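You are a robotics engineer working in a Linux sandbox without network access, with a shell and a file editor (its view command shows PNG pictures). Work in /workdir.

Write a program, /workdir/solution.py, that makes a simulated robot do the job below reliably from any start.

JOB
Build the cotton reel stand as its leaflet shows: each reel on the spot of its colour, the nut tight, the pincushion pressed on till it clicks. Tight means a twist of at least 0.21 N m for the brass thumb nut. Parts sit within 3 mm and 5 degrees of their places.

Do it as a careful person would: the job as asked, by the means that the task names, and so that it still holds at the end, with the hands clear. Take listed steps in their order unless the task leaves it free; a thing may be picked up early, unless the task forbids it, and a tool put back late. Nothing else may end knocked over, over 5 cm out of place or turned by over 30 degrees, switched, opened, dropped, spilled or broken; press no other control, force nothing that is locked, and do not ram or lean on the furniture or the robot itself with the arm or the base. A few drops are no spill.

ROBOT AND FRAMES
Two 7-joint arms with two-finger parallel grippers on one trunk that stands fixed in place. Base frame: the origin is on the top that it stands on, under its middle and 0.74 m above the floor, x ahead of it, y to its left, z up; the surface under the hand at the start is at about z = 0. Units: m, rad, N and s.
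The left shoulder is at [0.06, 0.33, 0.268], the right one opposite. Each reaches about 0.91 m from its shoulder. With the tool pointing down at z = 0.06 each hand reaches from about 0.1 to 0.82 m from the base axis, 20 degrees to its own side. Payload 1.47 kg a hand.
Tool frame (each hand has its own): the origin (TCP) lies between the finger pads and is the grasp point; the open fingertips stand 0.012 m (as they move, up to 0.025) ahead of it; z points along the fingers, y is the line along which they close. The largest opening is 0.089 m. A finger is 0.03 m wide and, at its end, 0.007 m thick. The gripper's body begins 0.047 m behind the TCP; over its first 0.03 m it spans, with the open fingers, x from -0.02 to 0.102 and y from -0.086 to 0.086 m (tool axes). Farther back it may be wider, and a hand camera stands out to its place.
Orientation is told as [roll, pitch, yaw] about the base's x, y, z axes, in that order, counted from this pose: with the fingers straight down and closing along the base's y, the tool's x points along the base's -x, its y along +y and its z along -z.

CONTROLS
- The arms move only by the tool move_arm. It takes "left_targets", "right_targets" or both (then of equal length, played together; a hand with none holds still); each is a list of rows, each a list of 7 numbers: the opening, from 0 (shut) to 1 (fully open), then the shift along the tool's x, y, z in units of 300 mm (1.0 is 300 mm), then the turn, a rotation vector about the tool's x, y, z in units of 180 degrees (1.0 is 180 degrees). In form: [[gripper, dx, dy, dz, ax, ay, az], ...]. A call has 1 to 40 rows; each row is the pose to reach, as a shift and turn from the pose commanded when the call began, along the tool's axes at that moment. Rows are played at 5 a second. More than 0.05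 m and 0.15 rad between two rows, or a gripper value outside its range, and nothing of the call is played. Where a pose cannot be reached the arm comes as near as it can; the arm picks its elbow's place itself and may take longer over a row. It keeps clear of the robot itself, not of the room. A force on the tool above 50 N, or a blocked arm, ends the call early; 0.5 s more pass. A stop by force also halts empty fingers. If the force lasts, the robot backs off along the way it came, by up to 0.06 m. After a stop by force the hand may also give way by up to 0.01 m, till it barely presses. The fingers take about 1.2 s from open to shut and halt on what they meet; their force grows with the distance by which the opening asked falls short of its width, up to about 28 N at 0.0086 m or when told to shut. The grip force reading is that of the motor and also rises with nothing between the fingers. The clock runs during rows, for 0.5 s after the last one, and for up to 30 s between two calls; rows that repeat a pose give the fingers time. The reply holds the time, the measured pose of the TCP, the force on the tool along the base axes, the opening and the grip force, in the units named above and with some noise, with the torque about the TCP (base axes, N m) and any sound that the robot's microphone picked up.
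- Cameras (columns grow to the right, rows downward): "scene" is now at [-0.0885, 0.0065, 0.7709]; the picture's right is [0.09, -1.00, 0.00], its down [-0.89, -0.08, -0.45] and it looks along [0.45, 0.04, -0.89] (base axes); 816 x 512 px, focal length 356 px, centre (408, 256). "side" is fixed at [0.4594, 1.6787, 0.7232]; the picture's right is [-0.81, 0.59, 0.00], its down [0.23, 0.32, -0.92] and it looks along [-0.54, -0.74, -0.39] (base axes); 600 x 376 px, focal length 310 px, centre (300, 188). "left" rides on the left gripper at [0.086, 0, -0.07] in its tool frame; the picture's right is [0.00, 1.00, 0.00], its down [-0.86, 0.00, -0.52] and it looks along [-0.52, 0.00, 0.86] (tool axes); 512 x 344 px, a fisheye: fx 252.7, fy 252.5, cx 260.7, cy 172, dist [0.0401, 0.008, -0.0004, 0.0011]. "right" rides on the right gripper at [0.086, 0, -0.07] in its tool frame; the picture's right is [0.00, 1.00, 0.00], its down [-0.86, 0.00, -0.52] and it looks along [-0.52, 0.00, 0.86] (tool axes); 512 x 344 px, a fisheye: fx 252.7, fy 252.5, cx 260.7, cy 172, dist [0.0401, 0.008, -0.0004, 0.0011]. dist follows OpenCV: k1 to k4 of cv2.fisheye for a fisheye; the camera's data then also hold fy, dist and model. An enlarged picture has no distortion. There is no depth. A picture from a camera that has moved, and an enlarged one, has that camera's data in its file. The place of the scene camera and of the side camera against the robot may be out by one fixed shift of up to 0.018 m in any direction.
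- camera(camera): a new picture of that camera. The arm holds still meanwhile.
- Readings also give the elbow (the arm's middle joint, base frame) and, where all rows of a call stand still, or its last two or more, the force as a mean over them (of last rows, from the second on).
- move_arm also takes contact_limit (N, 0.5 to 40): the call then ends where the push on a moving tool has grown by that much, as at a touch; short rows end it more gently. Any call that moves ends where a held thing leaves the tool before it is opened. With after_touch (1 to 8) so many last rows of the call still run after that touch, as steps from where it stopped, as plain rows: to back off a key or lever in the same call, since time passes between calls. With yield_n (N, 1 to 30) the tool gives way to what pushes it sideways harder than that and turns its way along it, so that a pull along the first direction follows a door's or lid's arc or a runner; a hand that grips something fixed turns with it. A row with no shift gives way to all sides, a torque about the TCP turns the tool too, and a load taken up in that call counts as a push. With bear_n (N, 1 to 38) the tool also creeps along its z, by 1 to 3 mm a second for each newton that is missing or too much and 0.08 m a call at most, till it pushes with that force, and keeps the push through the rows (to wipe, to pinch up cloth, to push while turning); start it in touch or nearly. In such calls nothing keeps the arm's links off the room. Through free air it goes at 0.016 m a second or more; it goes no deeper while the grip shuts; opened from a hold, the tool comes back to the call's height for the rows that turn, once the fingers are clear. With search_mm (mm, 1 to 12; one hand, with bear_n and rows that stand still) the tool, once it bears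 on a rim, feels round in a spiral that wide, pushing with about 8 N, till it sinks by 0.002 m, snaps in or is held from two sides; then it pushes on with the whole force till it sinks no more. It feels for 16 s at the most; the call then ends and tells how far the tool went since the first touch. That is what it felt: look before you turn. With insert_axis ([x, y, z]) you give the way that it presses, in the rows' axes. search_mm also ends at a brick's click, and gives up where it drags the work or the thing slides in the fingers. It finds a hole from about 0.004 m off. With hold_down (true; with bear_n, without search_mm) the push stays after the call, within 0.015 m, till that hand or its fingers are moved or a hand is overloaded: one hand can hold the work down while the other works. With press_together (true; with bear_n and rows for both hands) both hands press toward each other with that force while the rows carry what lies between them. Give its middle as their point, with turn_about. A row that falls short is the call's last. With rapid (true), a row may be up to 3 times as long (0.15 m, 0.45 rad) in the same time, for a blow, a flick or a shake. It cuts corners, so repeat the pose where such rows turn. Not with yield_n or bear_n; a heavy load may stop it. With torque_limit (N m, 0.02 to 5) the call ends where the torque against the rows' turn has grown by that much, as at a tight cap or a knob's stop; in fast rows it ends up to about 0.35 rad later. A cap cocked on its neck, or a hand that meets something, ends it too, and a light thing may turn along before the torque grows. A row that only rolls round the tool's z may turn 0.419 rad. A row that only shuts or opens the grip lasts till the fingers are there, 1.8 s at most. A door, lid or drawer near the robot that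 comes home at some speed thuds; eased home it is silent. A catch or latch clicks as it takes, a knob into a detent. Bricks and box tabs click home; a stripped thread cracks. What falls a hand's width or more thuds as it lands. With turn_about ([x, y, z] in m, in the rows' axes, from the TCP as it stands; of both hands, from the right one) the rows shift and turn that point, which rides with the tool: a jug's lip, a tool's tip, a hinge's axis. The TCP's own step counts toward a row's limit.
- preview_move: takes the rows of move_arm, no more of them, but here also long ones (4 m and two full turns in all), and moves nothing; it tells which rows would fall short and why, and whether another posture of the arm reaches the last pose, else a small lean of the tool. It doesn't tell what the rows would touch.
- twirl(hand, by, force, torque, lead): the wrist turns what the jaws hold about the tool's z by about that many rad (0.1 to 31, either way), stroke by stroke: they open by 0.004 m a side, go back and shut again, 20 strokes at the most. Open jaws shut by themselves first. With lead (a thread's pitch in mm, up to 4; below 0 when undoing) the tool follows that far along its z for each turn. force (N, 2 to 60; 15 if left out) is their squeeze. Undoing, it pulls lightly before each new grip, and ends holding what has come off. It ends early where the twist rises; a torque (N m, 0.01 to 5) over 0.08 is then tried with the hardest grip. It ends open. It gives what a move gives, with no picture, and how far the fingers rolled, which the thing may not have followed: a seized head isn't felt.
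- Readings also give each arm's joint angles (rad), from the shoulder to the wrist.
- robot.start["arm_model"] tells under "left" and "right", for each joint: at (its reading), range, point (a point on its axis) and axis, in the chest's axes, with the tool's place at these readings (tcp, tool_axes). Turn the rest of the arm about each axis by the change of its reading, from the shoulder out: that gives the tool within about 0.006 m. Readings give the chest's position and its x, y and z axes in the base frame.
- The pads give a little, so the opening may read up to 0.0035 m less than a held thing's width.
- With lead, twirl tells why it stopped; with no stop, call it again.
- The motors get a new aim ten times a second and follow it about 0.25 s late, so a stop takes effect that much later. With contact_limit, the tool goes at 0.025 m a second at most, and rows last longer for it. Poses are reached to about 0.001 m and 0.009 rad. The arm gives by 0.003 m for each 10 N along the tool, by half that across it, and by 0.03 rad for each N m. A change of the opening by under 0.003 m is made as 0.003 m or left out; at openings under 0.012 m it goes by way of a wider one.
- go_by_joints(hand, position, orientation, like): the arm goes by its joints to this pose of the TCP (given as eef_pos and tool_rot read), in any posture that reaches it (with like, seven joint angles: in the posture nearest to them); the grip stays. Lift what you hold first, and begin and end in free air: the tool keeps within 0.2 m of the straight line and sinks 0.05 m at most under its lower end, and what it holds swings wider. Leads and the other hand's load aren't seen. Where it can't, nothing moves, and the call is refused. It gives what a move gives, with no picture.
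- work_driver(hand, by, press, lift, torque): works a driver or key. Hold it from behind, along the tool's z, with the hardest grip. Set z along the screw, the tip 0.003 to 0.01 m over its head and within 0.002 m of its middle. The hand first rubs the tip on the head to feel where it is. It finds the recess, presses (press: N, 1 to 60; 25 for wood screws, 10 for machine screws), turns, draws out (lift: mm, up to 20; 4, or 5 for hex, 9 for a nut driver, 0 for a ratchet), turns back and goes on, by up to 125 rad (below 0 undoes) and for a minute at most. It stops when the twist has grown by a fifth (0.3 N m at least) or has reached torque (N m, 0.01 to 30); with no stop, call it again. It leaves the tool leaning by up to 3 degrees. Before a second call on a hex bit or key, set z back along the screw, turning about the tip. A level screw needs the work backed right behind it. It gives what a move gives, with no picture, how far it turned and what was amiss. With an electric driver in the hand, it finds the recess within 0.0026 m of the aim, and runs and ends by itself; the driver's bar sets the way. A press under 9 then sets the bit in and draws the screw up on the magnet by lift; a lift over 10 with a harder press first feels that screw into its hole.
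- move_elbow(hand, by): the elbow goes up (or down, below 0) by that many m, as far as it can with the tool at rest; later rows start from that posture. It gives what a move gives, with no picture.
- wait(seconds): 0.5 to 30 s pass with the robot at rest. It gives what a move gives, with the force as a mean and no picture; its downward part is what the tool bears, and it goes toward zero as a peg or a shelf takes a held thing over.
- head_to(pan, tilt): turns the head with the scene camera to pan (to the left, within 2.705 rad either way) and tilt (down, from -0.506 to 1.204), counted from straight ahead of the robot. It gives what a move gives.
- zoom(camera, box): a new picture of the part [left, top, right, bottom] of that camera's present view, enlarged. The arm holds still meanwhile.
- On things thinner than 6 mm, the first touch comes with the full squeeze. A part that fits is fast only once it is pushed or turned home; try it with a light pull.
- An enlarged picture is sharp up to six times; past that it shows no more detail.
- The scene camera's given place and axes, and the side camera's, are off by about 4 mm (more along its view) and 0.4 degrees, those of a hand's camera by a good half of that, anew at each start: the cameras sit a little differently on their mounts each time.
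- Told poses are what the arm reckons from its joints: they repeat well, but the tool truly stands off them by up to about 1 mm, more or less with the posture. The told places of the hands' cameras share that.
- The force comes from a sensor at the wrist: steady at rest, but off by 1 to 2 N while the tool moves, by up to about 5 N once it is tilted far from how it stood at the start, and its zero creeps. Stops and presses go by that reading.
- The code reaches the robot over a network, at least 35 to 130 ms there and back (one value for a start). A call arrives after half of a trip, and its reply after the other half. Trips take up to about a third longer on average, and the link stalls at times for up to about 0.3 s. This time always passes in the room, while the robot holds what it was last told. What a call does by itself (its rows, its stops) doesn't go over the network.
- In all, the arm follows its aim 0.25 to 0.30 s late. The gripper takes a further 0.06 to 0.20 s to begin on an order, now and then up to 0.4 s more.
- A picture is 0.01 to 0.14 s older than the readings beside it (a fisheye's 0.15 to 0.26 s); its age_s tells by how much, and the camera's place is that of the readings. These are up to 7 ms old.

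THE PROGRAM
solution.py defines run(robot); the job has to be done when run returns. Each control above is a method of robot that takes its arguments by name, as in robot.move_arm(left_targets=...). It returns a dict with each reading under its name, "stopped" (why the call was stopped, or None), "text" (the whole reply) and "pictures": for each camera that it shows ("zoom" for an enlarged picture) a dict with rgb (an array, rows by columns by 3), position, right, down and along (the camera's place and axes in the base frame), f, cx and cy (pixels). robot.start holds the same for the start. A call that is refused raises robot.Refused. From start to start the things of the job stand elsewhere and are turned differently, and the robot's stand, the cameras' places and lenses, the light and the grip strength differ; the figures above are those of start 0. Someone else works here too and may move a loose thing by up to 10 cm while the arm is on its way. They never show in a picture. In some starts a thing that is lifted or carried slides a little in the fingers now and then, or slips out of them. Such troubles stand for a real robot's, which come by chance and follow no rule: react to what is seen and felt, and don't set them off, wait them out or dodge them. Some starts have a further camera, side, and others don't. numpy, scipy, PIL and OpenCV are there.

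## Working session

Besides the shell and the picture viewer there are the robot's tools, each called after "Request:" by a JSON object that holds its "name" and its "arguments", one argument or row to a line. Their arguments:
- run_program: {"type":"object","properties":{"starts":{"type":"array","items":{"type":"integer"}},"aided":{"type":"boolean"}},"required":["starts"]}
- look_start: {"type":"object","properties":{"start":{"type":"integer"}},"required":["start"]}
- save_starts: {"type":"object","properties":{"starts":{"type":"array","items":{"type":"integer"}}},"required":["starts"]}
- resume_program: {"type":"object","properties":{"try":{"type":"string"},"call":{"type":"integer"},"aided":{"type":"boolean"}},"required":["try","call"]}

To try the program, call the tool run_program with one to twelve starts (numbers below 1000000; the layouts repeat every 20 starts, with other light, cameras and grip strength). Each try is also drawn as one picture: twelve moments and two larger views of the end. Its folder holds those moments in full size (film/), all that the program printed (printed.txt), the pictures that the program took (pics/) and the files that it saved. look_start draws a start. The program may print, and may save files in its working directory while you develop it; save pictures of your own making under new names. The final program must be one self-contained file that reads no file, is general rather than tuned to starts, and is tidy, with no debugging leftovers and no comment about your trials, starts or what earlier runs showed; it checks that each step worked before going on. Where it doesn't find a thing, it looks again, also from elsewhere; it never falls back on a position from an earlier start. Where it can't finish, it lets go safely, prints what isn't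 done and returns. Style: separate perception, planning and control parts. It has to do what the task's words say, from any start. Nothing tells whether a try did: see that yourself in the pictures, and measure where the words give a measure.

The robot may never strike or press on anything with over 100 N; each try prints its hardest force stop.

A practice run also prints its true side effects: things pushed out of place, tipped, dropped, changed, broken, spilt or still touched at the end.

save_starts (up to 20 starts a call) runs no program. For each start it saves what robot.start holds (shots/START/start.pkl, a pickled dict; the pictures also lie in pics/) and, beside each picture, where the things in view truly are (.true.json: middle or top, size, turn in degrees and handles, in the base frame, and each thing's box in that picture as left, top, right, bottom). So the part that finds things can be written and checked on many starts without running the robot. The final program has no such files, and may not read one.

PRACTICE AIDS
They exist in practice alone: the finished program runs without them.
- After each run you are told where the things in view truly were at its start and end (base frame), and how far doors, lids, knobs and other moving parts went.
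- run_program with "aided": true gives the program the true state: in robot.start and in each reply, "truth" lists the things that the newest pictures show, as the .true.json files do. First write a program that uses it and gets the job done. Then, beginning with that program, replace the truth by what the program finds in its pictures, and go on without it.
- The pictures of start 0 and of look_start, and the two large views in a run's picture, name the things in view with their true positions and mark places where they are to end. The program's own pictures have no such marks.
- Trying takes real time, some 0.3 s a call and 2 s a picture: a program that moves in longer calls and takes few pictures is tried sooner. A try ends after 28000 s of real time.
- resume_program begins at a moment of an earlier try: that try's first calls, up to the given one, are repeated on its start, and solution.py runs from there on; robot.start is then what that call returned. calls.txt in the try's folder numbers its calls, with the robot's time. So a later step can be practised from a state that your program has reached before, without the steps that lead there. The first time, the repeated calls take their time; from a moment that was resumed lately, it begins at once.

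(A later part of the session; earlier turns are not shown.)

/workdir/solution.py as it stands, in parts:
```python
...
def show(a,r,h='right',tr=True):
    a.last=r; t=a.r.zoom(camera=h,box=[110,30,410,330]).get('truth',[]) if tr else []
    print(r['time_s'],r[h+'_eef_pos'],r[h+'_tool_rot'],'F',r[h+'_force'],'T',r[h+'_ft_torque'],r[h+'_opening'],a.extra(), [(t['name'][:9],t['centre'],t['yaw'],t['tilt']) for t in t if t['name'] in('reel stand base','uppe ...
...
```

```bash
cd /workdir; d=$(ls -d runs/* | tail -1); echo $d; grep -v "^t=" $d/printed.txt | cut -c1-330
```

```text
runs/009_start0
>> plain(0, 0) 30.2 [ -0.    0.3 172.4] [0.0, 0.0, 0.696] [0.3, 0.0, -0.2] False []
>>    on 32.6 [  0.1   0.  143.3] [0.0, 0.0, 0.696] [0.1, 0.2, -0.1] True []
>> plain(0.0012, 0) 38.3 [  1.6  -0.8 178.7] [0.003, 0.0, 0.697] [-2.3, 3.0, 10.8] False []
>>    on 39.9 [  2.9  -0.9 170. ] [0.002, 0.0, 0.697] [0.2, 0.1, -0.2] True []
>> plain(-0.0012, 0) 44.9 [ -0.8   0.5 172.5] [0.002, 0.0, 0.696] [0.1, 0.1, 0.1] False []
>>    on 47.8 [ -0.3   0.2 133.2] [0.002, 0.0, 0.696] [-0.3, 0.7, 1.2] True []
>> plain(0, 0.0012) 53.5 [  0.1   0.9 171.8] [0.0, -0.002, 0.696] [0.0, 0.0, 0.1] False []
>>    on 57.3 [-0.5  0.6 94.5] [0.002, 0.002, 0.705] [-0.5, -0.2, -0.1] False []
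>> plain(0, -0.0012) 63.7 [ -0.3  -1.4 172.2] [0.003, 0.005, 0.705] [0.0, 0.0, 0.1] False []
>>    on 65.1 [  0.4  -1.6 168.1] [0.002, 0.005, 0.705] [0.0, -0.2, 0.4] True []
>> yield(0, 0) 70.1 [ -0.1   0.  172.3] [-0.004, -0.002, 0.696] [0.2, 0.0, 0.1] False []
>>    on 71.5 [  0.7  -0.6 167.9] [-0.004, -0.002, 0.696] [0.0, -0.1, 0.1] True []
>> yield(0.0012, 0) 76.7 [  1.6   0.1 172. ] [0.0, 0.005, 0.696] [0.1, -0.1, 0.0] False []
>>    on 80.6 [-0.3  0.7 94.1] [0.004, 0.0, 0.696] [-1.0, 0.1, 0.4] False []
>> yield(-0.0012, 0) 86.9 [ -1.3   0.2 172.1] [0.002, -0.002, 0.697] [0.0, -0.1, 0.2] False []
>>    on 89.7 [ -0.4   0.2 133.1] [-0.003, 0.004, 0.696] [-0.4, 0.5, 1.6] True []
>> yield(0, 0.0012) 95.2 [ -0.1   1.2 172.3] [0.002, -0.002, 0.696] [0.2, -0.2, 0.0] False []
>>    on 99.1 [-0.3  0.8 94.2] [0.002, -0.002, 0.696] [-0.1, -0.5, 0.1] False []
>> yield(0, -0.0012) 105.5 [ -0.3  -1.2 171.5] [0.002, -0.002, 0.696] [0.1, 0.0, 0.1] False []
>>    on 106.8 [  0.7  -1.8 167.8] [0.002, 0.0, 0.696] [0.3, -0.4, 0.0] True []
107.9 [0.3288, 0.0076, 0.2548] [0.002, 0.0, 0.696] F [0.3, -0.2, -0.1] T [0.03, 0.05, -0.01] 0.024 [] [('reel stan', [0.328, 0.01, 0.09], -90.0, 0), ('turned co', [0.329, 0.008, 0.24], 107.0, 1), ('upper tie', [0.135, -0.057, 0.022], -126.0, 0), ('brass thu', [0.287, -0.266, 0.007], 40.0, 0)]
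>> 3.799999999999997 [0.3499, -0.2997, 0.2997] [0.0, 0.0, 3.0] [-0.063, -0.656, 0.124, 2.403, 0.077, 1.391, 0.162] []
Traceback (most recent call last):
  File "solution.py", line 54, in run
    t=a.last['time_s']; a.last=r=robot.go_by_joints(hand=h,position=pos,orientation=[0,0,-1.0 if like[6] else 3.0],like=like); print('>>',r['time_s']-t,r[h+'_eef_pos'],r[h+'_tool_rot'],r[h+'_joint angles'],a.extra())
                                 ~~~~~~~~~~~~~~~~~~^^^^^^^^^^^^^^^^^^^^^^^^^^^^^^^^^^^^^^^^^^^^^^^^^^^^^^^^^^^^^^^^^^^^^^^^^^
Refused: it found no way there; nothing moved
```

```bash
cd /workdir
mkdir -p src; cat > build.sh <<'EOF'
#!/bin/bash
cd /workdir; cat src/*.py > dev/lib.py; cat src/*.py "$@" > solution.py; python3 -m py_compile solution.py; wc -l solution.py; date
EOF
chmod +x build.sh
cat > src/00_head.py <<'EOF'
"""Builds the cotton reel stand in the order of its leaflet.

The column goes on the rod, the six large reels on their spots, then the upper tier, the three
small reels, the thumb nut and the pincushion. The file has five parts: the kit's description,
perception, planning, control, and the job that ties them together. Units are m, rad and N.
"""
import itertools
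from dataclasses import dataclass, field, replace
from typing import NamedTuple

import cv2
import numpy as np
from scipy.optimize import least_squares
from scipy.spatial.transform import Rotation

# ======================================================================================
# The kit and the hand
# ======================================================================================

UP = np.array([0.0, 0.0, 1.0])


def turn(vector):
    """The rotation matrix of a rotation vector."""
    return cv2.Rodrigues(np.asarray(vector, float))[0]


def rotation_vector(matrix):
    return Rotation.from_matrix(matrix).as_rotvec()


def wrap(angle):
    return (angle + np.pi) % (2 * np.pi) - np.pi


def heading(angle):
    """The level unit vector at this angle from the base's x."""
    return np.array([np.cos(angle), np.sin(angle), 0.0])


class Solid(NamedTuple):
    """A cone frustum, or a flat disc, parallel to the axis of its part."""
    material: str
    r0: float
    z0: float
    r1: float
    z1: float
    x: float = 0.0
    y: float = 0.0


@dataclass(frozen=True)
class Shape:
    """A part, with its origin in the middle of its foot and z along its bore."""
    name: str
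    solids: tuple
    radius: float
    height: float
    grip_width: float = 0.0
    grip_height: float = 0.0                    # where the finger pads take it
    reversible: bool = True                     # both ends are alike
    pins: tuple = ()                            # (colour, x, y) of each spot with its pin


@dataclass(frozen=True)
class Body:
    """A part at a place."""
    shape: Shape
    origin: np.ndarray
    axes: np.ndarray = field(default_factory=lambda: np.eye(3))

    def point(self, local):
        return self.origin + np.asarray(local) @ self.axes.T

    @property
    def middle(self):
        return self.point(UP * self.shape.height / 2)

    @property
    def yaw(self):
        return np.arctan2(self.axes[1, 0], self.axes[0, 0])

    @property
    def upright(self):
        return self.axes[2, 2] > 0.95

    def pin(self, colour):
        """The foot of the pin on the spot of this colour."""
        return next(self.point([x, y, z]) for name, x, y, z in self.shape.pins if name == colour)


def _disc(material, radius, z, x=0.0, y=0.0):
    return Solid(material, radius, z, radius, z, x, y)


def _turned(material, *profile):
    return tuple(Solid(material, *a, *b) for a, b in zip(profile, profile[1:]))


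def _reel(name, colour, radius, height, label):
    flange, thread = 0.0035, radius - 0.0012
    solids = (_turned("wood", (radius, 0.0005), (radius, flange))
              + _turned(colour, (thread, flange), (thread, height - flange))
              + _turned("wood", (radius, height - flange), (radius, height - 0.0005))
              + (_disc(colour, label, height), _disc("wood", 0.0048, height),
                 _disc("bore", 0.0038, height)))
    return Shape(name, solids, radius, height, 2 * radius, height - 0.021)


def _spots(colours, first, ring, radius, z, tip):
    """Coloured spots in a ring, each with a pin: their solids and their places."""
    angles = first + 2 * np.pi * np.arange(len(colours)) / len(colours)
    pins = tuple((c, ring * np.cos(a), ring * np.sin(a), z) for c, a in zip(colours, angles))
    solids = tuple(_disc(c, radius, z, x, y) for c, x, y, _ in pins)
    return solids + tuple(Solid("steel", 0.003, z, 0.003, tip, x, y) for _, x, y, _ in pins), pins


LARGE_COLOURS = ("red", "orange", "yellow", "green", "blue", "purple")
SMALL_COLOURS = ("white", "black", "pink")
BASE_TOP, BASE_PIN_TIP, ROD_TIP = 0.026, 0.060, 0.179
TIER_TOP, TIER_PIN_TIP = 0.008, 0.030
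THREAD_PITCH_MM = 1.25
CUSHION_SOCKET = 0.010

_base_spots, _base_pins = _spots(LARGE_COLOURS, 0.0, 0.064, 0.0192, BASE_TOP, BASE_PIN_TIP)
_tier_spots, _tier_pins = _spots(SMALL_COLOURS, np.pi / 6, 0.0372, 0.0155, TIER_TOP, TIER_PIN_TIP)

BASE = Shape("base", _turned("wood", (0.088, 0.003), (0.088, 0.021), (0.084, BASE_TOP))
             + _base_spots + _turned("steel", (0.004, BASE_TOP), (0.004, ROD_TIP)),
             0.088, BASE_TOP, reversible=False, pins=_base_pins)
COLUMN = Shape("column", _turned("wood", (0.013, 0.001), (0.013, 0.079))
               + (_disc("bore", 0.0045, 0.08),), 0.013, 0.08, 0.026, 0.057)
TIER = Shape("upper tier", _turned("wood", (0.054, 0.0005), (0.054, 0.0075)) + _tier_spots
             + _turned("wood", (0.0115, TIER_TOP), (0.0115, 0.044))
             + (_disc("bore", 0.0045, 0.044),), 0.054, 0.044, 0.023, 0.030, False, _tier_pins)
NUT = Shape("thumb nut", _turned("brass", (0.0148, 0.0), (0.0148, 0.014))
            + (_disc("thread", 0.0043, 0.014),), 0.015, 0.014, 0.030, 0.014)
CUSHION = Shape("pincushion", _turned("wood", (0.020, 0.0), (0.020, 0.013))
                + _turned("velvet", (0.021, 0.014), (0.024, 0.022), (0.0215, 0.031), (0.012, 0.038)),
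                0.024, 0.038, 0.048, 0.016, False)
LARGE_REELS = {c: _reel(f"{c} reel", c, 0.016, 0.045, 0.0128) for c in LARGE_COLOURS}
SMALL_REELS = {c: _reel(f"small {c} reel", c, 0.013, 0.032, 0.0099) for c in SMALL_COLOURS}
LOOSE_PARTS = (COLUMN, *LARGE_REELS.values(), TIER, *SMALL_REELS.values(), NUT, CUSHION)

LEAFLET_WIDTH, LEAFLET_HEIGHT, LEAFLET_LEAN = 0.425, 0.265, 0.155

TOOL_DOWN = np.diag([-1.0, 1.0, -1.0])
FULL_OPENING = 0.0888
FINGER_TIP = 0.0235                             # ahead of the TCP
PAD = np.array([0.0, 0.0, 0.012])               # the point of the pads that is put on a part
CAMERA_PLACE = np.array([0.0857, 0.0, -0.070])
CAMERA_AXES = turn([0.0, -0.5437, 0.0]) @ turn(UP * np.pi / 2)


def finger_boxes(opening):
    """Fingers and their links as (low corner, high corner) in the tool's frame."""
    half = opening / 2
    one = (((-0.015, half, 0.005), (0.015, half + 0.007, FINGER_TIP)),
           ((-0.016, half, -0.016), (0.016, half + 0.015, 0.005)),
           ((-0.015, half - 0.002, -0.047), (0.015, half + 0.022, -0.016)),
           ((-0.007, half + 0.015, -0.075), (0.007, min(half + 0.051, 0.087), -0.032)))
    other = tuple(((x0, -y1, z0), (x1, -y0, z1)) for (x0, y0, z0), (x1, y1, z1) in one)
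    return one + other


HAND_BOXES = (((-0.025, -0.052, -0.085), (0.025, 0.052, -0.047)),       # housing
              ((-0.032, -0.050, -0.120), (0.032, 0.050, -0.085)),
              ((-0.038, -0.046, -0.150), (0.038, 0.046, -0.120)),
              ((-0.057, -0.017, -0.126), (-0.030, 0.017, -0.080)),      # block on its back
              ((0.035, -0.006, -0.130), (0.080, 0.006, -0.090)),        # camera stalk
              ((0.074, -0.018, -0.102), (0.110, 0.018, -0.064)))        # camera


EOF
cat > src/10_perception.py <<'EOF'
# ======================================================================================
# Perception
# ======================================================================================

# Each paint's usual colour; only its chromaticity is used.
PAINTS = {
    "wood": (200, 140, 82), "red": (190, 42, 36), "orange": (225, 110, 40),
    "yellow": (205, 168, 34), "green": (62, 128, 56), "blue": (48, 84, 160),
    "purple": (118, 56, 134), "pink": (215, 125, 142), "white": (205, 196, 186),
    "brass": (112, 77, 14), "velvet": (165, 48, 46),
}
DARK_MATERIALS = ("black", "bore")
MATERIALS = ("unknown", "hidden", "steel", "thread", *DARK_MATERIALS, *PAINTS)
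UNKNOWN, HIDDEN, STEEL, THREAD = range(4)


def chromaticity(rgb):
    """Two colour coordinates that do not change with brightness."""
    rgb = np.asarray(rgb, np.float32) + 2
    opponents = np.float32([[0.707, 0.408], [-0.707, 0.408], [0.0, -0.816]])
    return rgb @ opponents / rgb.sum(-1, keepdims=True)


@dataclass(frozen=True)
class Camera:
    """A pinhole camera; its axes are the picture's right, its down and the line of sight."""
    position: np.ndarray
    axes: np.ndarray
    focal: float
    centre: np.ndarray
    size: tuple

    def project(self, points):
        local = (points - self.position) @ self.axes
        return local[..., :2] / np.maximum(local[..., 2:], 0.005) * self.focal + self.centre

    def on_level(self, pixel, height):
        """Where a pixel's ray meets the level plane at this height, or None."""
        ray = self.axes @ np.append((np.asarray(pixel) - self.centre) / self.focal, 1.0)
        if ray[2] > -0.2:
            return None
        return self.position + ray * (height - self.position[2]) / ray[2]

    def inside(self, pixels, border=0.0):
        return np.all((pixels >= border) & (pixels <= np.subtract(self.size, 1 + border)), axis=-1)

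    def pixel_size(self, point):
        return max((point - self.position) @ self.axes[:, 2], 0.005) / self.focal

    def corrected(self, error):
        """The camera after a shift and a turn, both given in its own axes."""
        return replace(self, position=self.position + self.axes @ error[:3],
                       axes=self.axes @ turn(error[3:]))

    def window(self, corner, size):
        return replace(self, centre=self.centre - corner, size=tuple(int(s) for s in size))

    def shrunk(self, factor):
        return replace(self, focal=self.focal / factor, centre=(self.centre + 0.5) / factor - 0.5,
                       size=(self.size[0] // factor, self.size[1] // factor))


class View:
    """A picture with its camera. A hand's view also knows where its own fingers are."""

    def __init__(self, picture, mount_error=np.zeros(6), opening=None):
        self.rgb = cv2.GaussianBlur(np.asarray(picture["rgb"], np.float32), (0, 0), 0.7)
        axes = np.column_stack([picture["right"], picture["down"], picture["along"]])
        self.told = Camera(np.array(picture["position"], float), turn(rotation_vector(axes)),
                           picture["f"], np.array([picture["cx"], picture["cy"]]) - 0.5,
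                           self.rgb.shape[1::-1])
        self.camera = self.told.corrected(mount_error)
        self.opening = opening
        self.tool_axes = self.told.axes @ CAMERA_AXES.T
        self.tool_origin = self.told.position - self.tool_axes @ CAMERA_PLACE
        self.log = np.log(self.rgb + 12)
        self.chroma = chromaticity(self.rgb)
        self._likeness = {}

    def likeness(self, material, factor=1):
        """For each pixel, from 0 to 1, how much it looks like the material."""
        if (material, factor) not in self._likeness:
            if factor == 1:
                result = self._compare(material)
            else:
                width, height = self.camera.shrunk(factor).size
                result = cv2.resize(self.likeness(material)[:height * factor, :width * factor],
                                    (width, height), interpolation=cv2.INTER_AREA)
            self._likeness[material, factor] = result.astype(np.float32)
        return self._likeness[material, factor]

    def _compare(self, material):
        if material in DARK_MATERIALS:
            return np.clip((0.72 - self._relative_brightness()) / 0.25, 0, 1)
        paint = chromaticity(PAINTS[material])
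        strength = np.linalg.norm(paint)
        along = paint / strength
        offset = self.chroma - paint
        spread = 0.045 + 0.11 * strength, 0.035 + 0.04 * strength
        distance = ((offset @ along / spread[0]) ** 2
                    + (offset @ np.float32([-along[1], along[0]]) / spread[1]) ** 2)
        result = 1 / (1 + (distance / 3) ** 2)
        if material == "white":
            result *= np.clip((self._relative_brightness() - 0.35) / 0.25, 0, 1)
        return result

    def _relative_brightness(self):
        """Brightness against the brightest nearby, which shadows change little."""
        brightness = self.rgb.max(-1)
        reach = 2 * int(0.045 * self.camera.focal / (1 if self.opening is not None else 5)) + 1
        smooth = cv2.blur(brightness, (3, 3))
        return brightness / (cv2.dilate(smooth, np.ones((reach, reach), np.uint8)) + 1)

    def finger_corners(self):
        boxes = finger_boxes(self.opening) if self.opening is not None else ()
        return [self.tool_origin + np.array(list(itertools.product(*zip(*box)))) @ self.tool_axes.T
                for box in boxes]


def sample(image, pixels):
    grid = np.asarray(pixels, np.float32).reshape(-1, pixels.shape[-2], 2)
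    values = cv2.remap(image, grid, None, cv2.INTER_LINEAR, borderMode=cv2.BORDER_REPLICATE)
    return values.reshape(pixels.shape[:-1] + image.shape[2:])


# ---- Drawing a part as a camera would see it -----------------------------------------

RING = np.array([heading(a) for a in np.arange(48) * np.pi / 24])


def circle(solid, radius, z):
    return RING * radius + [solid.x, solid.y, z]


def fill_hull(canvas, camera, points, value):
    pixels = np.clip(camera.project(points), -4000, 4000)
    cv2.fillConvexPoly(canvas, cv2.convexHull(np.int32(np.round(pixels * 16))), value, shift=4)


def draw(canvas, camera, body, material=None):
    """Paints the body's materials, or all of it in one material, from far to near."""
    eye = (camera.position - body.origin) @ body.axes[:, 2]
    facing = [s for s in body.shape.solids if s.z0 < s.z1 or eye > s.z1]
    for solid in sorted(facing, key=lambda s: -abs((s.z0 + s.z1) / 2 - eye)):
        rims = np.vstack([circle(solid, solid.r0, solid.z0), circle(solid, solid.r1, solid.z1)])
        fill_hull(canvas, camera, body.point(rims), MATERIALS.index(material or solid.material))


def render(camera, body, in_front=(), fingers=()):
    """The material that each pixel should show."""
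    canvas = np.zeros(camera.size[::-1], np.uint8)
    draw(canvas, camera, body)
    for other in in_front:
        draw(canvas, camera, other, "hidden")
    for corners in fingers:
        fill_hull(canvas, camera, corners, HIDDEN)
    return canvas


def frame_round(camera, body, border):
    """Corner and size of the box of pixels that holds the body."""
    rims = [circle(s, r, z)[::4] for s in body.shape.solids if s.material != "steel"
            for r, z in ((s.r0, s.z0), (s.r1, s.z1))]
    pixels = np.clip(camera.project(body.point(np.vstack(rims))), -1500, 2500)
    corner = np.floor(pixels.min(0) - border).astype(int)
    return corner, np.ceil(pixels.max(0) + border).astype(int) - corner


def cut(image, corner, size, outside=0.0):
    """A box of the image, filled up where it lies outside."""
    result = np.full((size[1], size[0]), outside, image.dtype)
    low, high = np.maximum(corner, 0), np.minimum(corner + size, image.shape[1::-1])
    if np.all(high > low):
        a, b = low - corner, high - corner
        result[a[1]:b[1], a[0]:b[0]] = image[low[1]:high[1], low[0]:high[0]]
    return result


# ---- Finding a part by its colours ---------------------------------------------------

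def resemblance(view, body, factor=1, reach=0, in_front=(), alone=True):
    """How well the picture shows the body, from 0 to 1, at each shift of up to reach pixels.

    Every material has to be where the body has it and, for a body that stands alone, not in
    the band round it.
    """
    camera = view.camera.shrunk(factor)
    band = max(2, round(0.3 * min(body.shape.radius, 0.03) / camera.pixel_size(body.middle)))
    corner, size = frame_round(camera, body, band + 1)
    nothing = np.zeros((2 * reach + 1, 2 * reach + 1), np.float32)
    if size.max() > 1200:
        return nothing
    labels = render(camera.window(corner, size), body, in_front,
                    view.finger_corners() if reach == 0 else ())

    def mean_over(mask, image):
        patch = cut(image, corner - reach, size + 2 * reach)
        if reach == 0:
            return patch[mask].mean(keepdims=True)[None]
        return cv2.matchTemplate(patch, mask.astype(np.float32), cv2.TM_CCORR) / mask.sum()

    shown = [m for m in np.unique(labels) if m > THREAD and (labels == m).sum() >= 6]
    if not shown:
        return nothing
    weights = [0.4 if MATERIALS[m] == "bore" else 1.0 for m in shown]
    terms = [mean_over(labels == m, view.likeness(MATERIALS[m], factor)) for m in shown]
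    own = ((labels > HIDDEN) & (labels != STEEL)).astype(np.uint8)
    grown = [cv2.dilate(own, cv2.getStructuringElement(cv2.MORPH_ELLIPSE, (2 * k + 1,) * 2))
             for k in (1, band + 1)]
    around = (grown[1] > grown[0]) & (labels == UNKNOWN)
    if alone and around.any():
        vivid = [MATERIALS[m] for m in shown if MATERIALS[m] not in ("white", *DARK_MATERIALS)]
        if body.shape.pins:
            vivid = ["wood"]
        spill = sum(mean_over(around, view.likeness(m, factor)) for m in vivid)
        terms.append(1 - 1.5 * spill)
        weights.append(1.5)
    logs = [w * np.log(np.clip(t, 0.02, 1)) for w, t in zip(weights, terms)]
    return np.exp(sum(logs) / sum(weights))


def candidates(view, shape, poses, count=3):
    """The likeliest places of a part. poses lists bodies that lie at x = y = 0."""
    middle_pixel = np.divide(view.camera.size, 2)
    level = poses[0].middle[2]
    ahead = view.camera.on_level(middle_pixel, level)
    pixel = view.camera.pixel_size(ahead) if ahead is not None else 0.001
    factor = max(1, round(max(shape.radius / 16, 0.0011) / pixel))
    camera, reach = view.camera.shrunk(factor), 32
    found = []
    for cell in itertools.product(*(range(reach, s + reach, 2 * reach) for s in camera.size)):
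        anchor = camera.on_level(cell, level)
        if anchor is None or np.linalg.norm(anchor - camera.position) > 1.5:
            continue
        for pose in poses:
            body = replace(pose, origin=pose.origin + anchor - pose.middle)
            scores = resemblance(view, body, factor, reach)
            _, score, _, peak = cv2.minMaxLoc(scores)
            middle = camera.on_level(np.add(cell, peak) - reach, level)
            if score > 0.25 and middle is not None:
                found.append((score, replace(body, origin=body.origin + middle - anchor)))
    best = []
    for _, body in sorted(found, key=lambda item: -item[0]):
        if all(np.linalg.norm(body.middle - other.middle) > shape.radius for other in best):
            best.append(body)
    return best[:count]


# ---- Measuring a part by its edges ---------------------------------------------------

class Edges(NamedTuple):
    """Points on a part's rims, with where the picture shows each of them."""
    local: np.ndarray
    pixels: np.ndarray
    normals: np.ndarray
    weights: np.ndarray

    def misses(self, camera, body):
        return ((camera.project(body.point(self.local)) - self.pixels) * self.normals).sum(1)


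def visible_rims(view, body, in_front):
    """The rim points at which the material changes: place, pixel, normal and both materials."""
    rims = {(s.x, s.y, r, z): circle(s, r, z) for s in body.shape.solids if s.material != "steel"
            for r, z in ((s.r0, s.z0), (s.r1, s.z1))}
    local = np.vstack(list(rims.values()))
    tangents = np.tile(np.cross(UP, RING), (len(rims), 1))
    camera = view.camera
    pixels = camera.project(body.point(local))
    normals = (camera.project(body.point(local + 1e-4 * tangents)) - pixels)[:, ::-1] * [1, -1]
    normals /= np.linalg.norm(normals, axis=1, keepdims=True) + 1e-12
    labels = render(camera, body, in_front, view.finger_corners())
    sides = []
    for step in (-1.6, 1.6):
        at = np.clip(np.round(pixels + step * normals).astype(int), 0, np.subtract(camera.size, 1))
        sides.append(labels[at[:, 1], at[:, 0]])
    before, after = sides
    keep = (before != after) & camera.inside(pixels, 4) & ~np.isin(sides, (HIDDEN, STEEL)).any(0)
    if body.shape is BASE:                      # its rounded rim is less sharp than its spots
        keep &= (before != UNKNOWN) & (after != UNKNOWN)
    return local[keep], pixels[keep], normals[keep], before[keep], after[keep]


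def measure_edges(view, body, reach, in_front=()):
    """Looks up to reach metres across each rim for a step between the expected materials."""
    local, pixels, normals, before, after = visible_rims(view, body, in_front)
    if len(local) < 12:
        return None
    span = int(np.clip(reach / view.camera.pixel_size(body.middle), 2, 60))
    offsets = np.arange(-span - 2.5, span + 2.6, 0.5)
    lines = pixels[:, None] + offsets[:, None] * normals[:, None]
    colours = sample(view.log, lines)
    step = colours[:, 6:-4] - colours[:, 4:-6]
    contrast = np.linalg.norm(step - 0.6 * step.mean(2, keepdims=True), axis=2)
    strength = np.sqrt(contrast)
    for materials, shifted in ((before, lines[:, :-10]), (after, lines[:, 10:])):
        for material in np.unique(materials[materials > THREAD]):
            rows = materials == material
            strength[rows] *= 0.2 + 0.8 * sample(view.likeness(MATERIALS[material]), shifted[rows])
    peaks = (contrast[:, 1:-1] >= contrast[:, :-2]) & (contrast[:, 1:-1] >= contrast[:, 2:])
    strength = strength[:, 1:-1] * peaks
    rows, best = np.arange(len(local)), strength.argmax(1)
    a, b, c = (contrast[rows, best + k] for k in range(3))
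    offset = offsets[best + 6] + 0.25 * np.clip((a - c) / np.minimum(a - 2 * b + c, -1e-6), -1, 1)
    weights = np.clip((strength[rows, best] - 0.08) / 0.15, 0, 1)
    return Edges(local, pixels + offset[:, None] * normals, normals, weights)


class Fit(NamedTuple):
    body: Body
    support: float                              # the share of its rims that the picture shows


def edge_support(view, body, edges):
    tolerance = max(1.2, 0.0005 / view.camera.pixel_size(body.middle))
    return float(np.mean(edges.weights * (abs(edges.misses(view.camera, body)) < tolerance)))


def fit_edges(view, place, spreads, reaches, in_front=()):
    """Fits place(values) -> body to the picture; spreads are the values' likely sizes."""
    spreads = np.asarray(spreads, float)
    values = np.zeros(len(spreads))
    for reach in reaches:
        body = place(values * spreads)
        edges = measure_edges(view, body, reach, in_front)
        if edges is None:
            return Fit(body, 0.0)

        def residuals(v):
            return np.append(edges.weights * edges.misses(view.camera, place(v * spreads)), v)

        scale = max(0.5, 0.2 * reach / view.camera.pixel_size(body.middle))
        values = least_squares(residuals, values, loss="cauchy", f_scale=scale, max_nfev=15).x
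    body = place(values * spreads)
    return Fit(body, edge_support(view, body, edges))


def fit_resting(view, body, in_front=(), reach=0.004, loose_height=False):
    """Measures a part that rests at a known height: its x, y and turn about the vertical."""
    def place(values):
        spin, pivot = turn(UP * values[2]), body.middle
        shift = [values[0], values[1], values[3] if loose_height else 0.0]
        return Body(body.shape, pivot + spin @ (body.origin - pivot) + shift, spin @ body.axes)

    turnable = bool(body.shape.pins) or not body.upright
    spreads = [0.02, 0.02, 0.5 if turnable else 0.0] + [0.005] * loose_height
    return fit_edges(view, place, spreads, (reach, reach * 0.6, 0.0012, 0.0008), in_front)


def standing_poses(shape, level=0.0):
    yaws = np.arange(24) * np.pi / 12 if shape.pins else (0.0,)
    return [Body(shape, UP * level, turn(UP * yaw)) for yaw in yaws]


class Sighting(NamedTuple):
    body: Body
    score: float


def sightings(view, shape, poses=None):
    """The places at which the picture seems to show the part, each with a score from 0 to 1."""
    result = []
    for body in candidates(view, shape, poses or standing_poses(shape)):
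        fit = fit_resting(view, body, reach=max(0.004, shape.radius / 7))
        colours = float(resemblance(view, fit.body)[0, 0])
        result.append(Sighting(fit.body, colours ** 0.7 * fit.support ** 0.3))
    return result


# ---- The room ------------------------------------------------------------------------

def edge_score(view, image, inner, outer, step):
    """For each row of point pairs, the share in which the image is higher at the inner point."""
    pixels = [view.camera.project(points) for points in (inner, outer)]
    seen = view.camera.inside(pixels[0]) & view.camera.inside(pixels[1])
    rise = sample(image, pixels[0]) - sample(image, pixels[1])
    return (np.clip(rise / step, -1, 1) * seen).mean(-1)


def blueness(view):
    return cv2.GaussianBlur(view.log[..., 2] - view.log[..., 0], (0, 0), 0.8)


def find_wall(view, outward, along):
    """How far off, in this direction, the blue table ends at a wall; None if it isn't seen."""
    distances = np.arange(0.45, 1.15, 0.004)
    line = distances[:, None, None] * outward + along
    scores = edge_score(view, blueness(view), line - 0.012 * outward, line + 0.012 * outward, 0.2)
    scores = np.convolve(scores, np.ones(5) / 5, "same")
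    strong = np.flatnonzero(scores > max(0.1, 0.45 * scores.max()))
    if not len(strong):
        return None
    last = strong[strong > strong[-1] - 8]
    return float(distances[last[scores[last].argmax()]])


def find_walls(view):
    """The x of the wall ahead and the y of the wall to the right."""
    x, y = np.eye(3)[:2]
    right = find_wall(view, -y, np.linspace(-0.05, 0.7, 100)[:, None] * x)
    if right is None:
        return None
    ahead = find_wall(view, x, (np.linspace(0.0, 1.3, 130)[:, None] - right) * y)
    return None if ahead is None else (ahead, -right)


def leaflet_points(across, up):
    """Points on a leaflet whose foot's middle is at the origin; up runs from 0 to 1."""
    across, up = np.broadcast_arrays(across, up)
    return np.stack([up * LEAFLET_LEAN, across, up * LEAFLET_HEIGHT], -1)


def find_leaflets(view):
    """The middle of the foot of each leaflet that leans on the table."""
    half, gap = LEAFLET_WIDTH / 2, 0.01
    across, up = np.linspace(-half + gap, half - gap, 16), np.linspace(0.05, 0.95, 12)
    inner, outer = (np.vstack([leaflet_points(across, d / 0.3), leaflet_points(across, 1 - d / 0.3),
                               leaflet_points(half - d, up), leaflet_points(d - half, up)])
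                    for d in (gap, -gap))
    feet = np.array([(x, y, 0.0) for x in np.arange(0.3, 0.7, 0.005)
                     for y in np.arange(-0.7, 1.1, 0.006)])
    red = cv2.dilate(view.log[..., 0], np.ones((2, 2), np.uint8))
    scores = edge_score(view, red, feet[:, None] + inner, feet[:, None] + outer, 0.2)
    result = []
    while scores.max() > 0.4:
        result.append(feet[scores.argmax()])
        scores[abs(feet[:, 1] - result[-1][1]) < LEAFLET_WIDTH] = 0
    return result


EOF
cat > dev/t_room.py <<'EOF'
from lib import *
import pickle,json,glob,sys,time
for s in sorted(int(p.split('/')[-1]) for p in glob.glob('../shots/*')):
    st=pickle.load(open(f'../shots/{s}/start.pkl','rb')); v=View(st['pictures']['scene'])
    T={t['name']:t for f in glob.glob(f'../shots/{s}/pics/*.true.json') for t in json.load(open(f))['things']}
    w=find_walls(v); L=find_leaflets(v); c=T.get('reel stand leaflet',{}).get('centre',[0,0])
    print(s,w and np.round(w,3),np.round(np.array(L)[:,:2],3).tolist() if L else None,'true',round(c[0]-.0965,3),c[1],T.get('red peg',{}).get('centre'))
EOF
./build.sh; cd dev; time python3 t_room.py
```

```text
603 solution.py
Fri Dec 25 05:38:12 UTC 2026
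0 [ 0.722 -0.61 ] [[0.515, 0.872], [0.45, -0.04]] true 0.434 -0.035 [0.408, 0.53, 0.065]
1 [ 1.074 -0.758] [[0.52, -0.124], [0.505, -0.7]] true 0.503 -0.119 None
2 [ 0.702 -0.61 ] [[0.485, -0.028], [0.485, 0.854]] true 0.483 -0.032 [0.408, 0.53, 0.065]
3 [ 1.11  -0.654] [[0.55, -0.064], [0.555, 0.8]] true 0.533 -0.069 [0.458, 0.48, 0.065]
4 [ 0.766 -0.782] [[0.55, -0.052]] true 0.536 -0.038 [0.458, 0.38, 0.065]
5 [ 1.118 -0.554] [[0.54, 0.098], [0.56, 0.926]] true 0.531 0.091 [0.401, 0.58, 0.065]
6 [ 0.742 -0.57 ] [[0.525, 0.188], [0.54, 0.902]] true 0.532 0.186 [0.458, 0.58, 0.065]
7 [ 0.726 -0.626] [[0.495, 0.032], [0.515, 0.848]] true 0.481 0.026 [0.351, 0.53, 0.065]
8 [ 0.758 -0.658] [[0.55, -0.052], [0.56, 0.806]] true 0.53 -0.04 [0.401, 0.48, 0.065]
9 [ 0.758 -0.574] [[0.55, 0.05], [0.56, 0.902]] true 0.53 0.06 None
10 [ 1.126 -0.922] [[0.55, -0.334], [0.56, 0.548]] true -0.097 0 [0.401, 0.23, 0.065]
11 [ 0.758 -0.766] [[0.52, -0.166], [0.55, 0.698]] true 0.516 -0.163 [0.458, 0.38, 0.065]
12 [ 0.734 -0.554] [[0.52, 0.086], [0.525, 0.902]] true 0.527 0.074 None
13 [ 1.05  -0.558] [[0.515, 0.008], [0.53, 0.908]] true 0.507 0.002 [0.401, 0.58, 0.065]
14 [ 0.706 -0.81 ] [[0.47, -0.196], [0.505, 0.674]] true 0.468 -0.2 [0.408, 0.33, 0.065]
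15 [ 1.11  -0.562] [[0.545, 0.05], [0.555, 0.902]] true 0.53 0.06 [0.401, 0.58, 0.065]
16 [ 0.758 -0.666] [[0.545, -0.142], [0.555, 0.788]] true 0.53 -0.04 [0.401, 0.48, 0.065]
17 [ 0.746 -0.562] [[0.54, 0.884], [0.535, 0.056]] true 0.53 0.06 [0.401, 0.58, 0.065]
18 [ 0.778 -0.554] [[0.545, 0.086], [0.565, 0.926]] true 0.518 0.078 [0.458, 0.58, 0.065]
19 [ 0.714 -0.618] [[0.505, 0.008], [0.505, 0.842]] true 0.48 0.01 [0.408, 0.53, 0.065]
real	0m10.878s
user	0m9.833s
sys	0m1.148s
```

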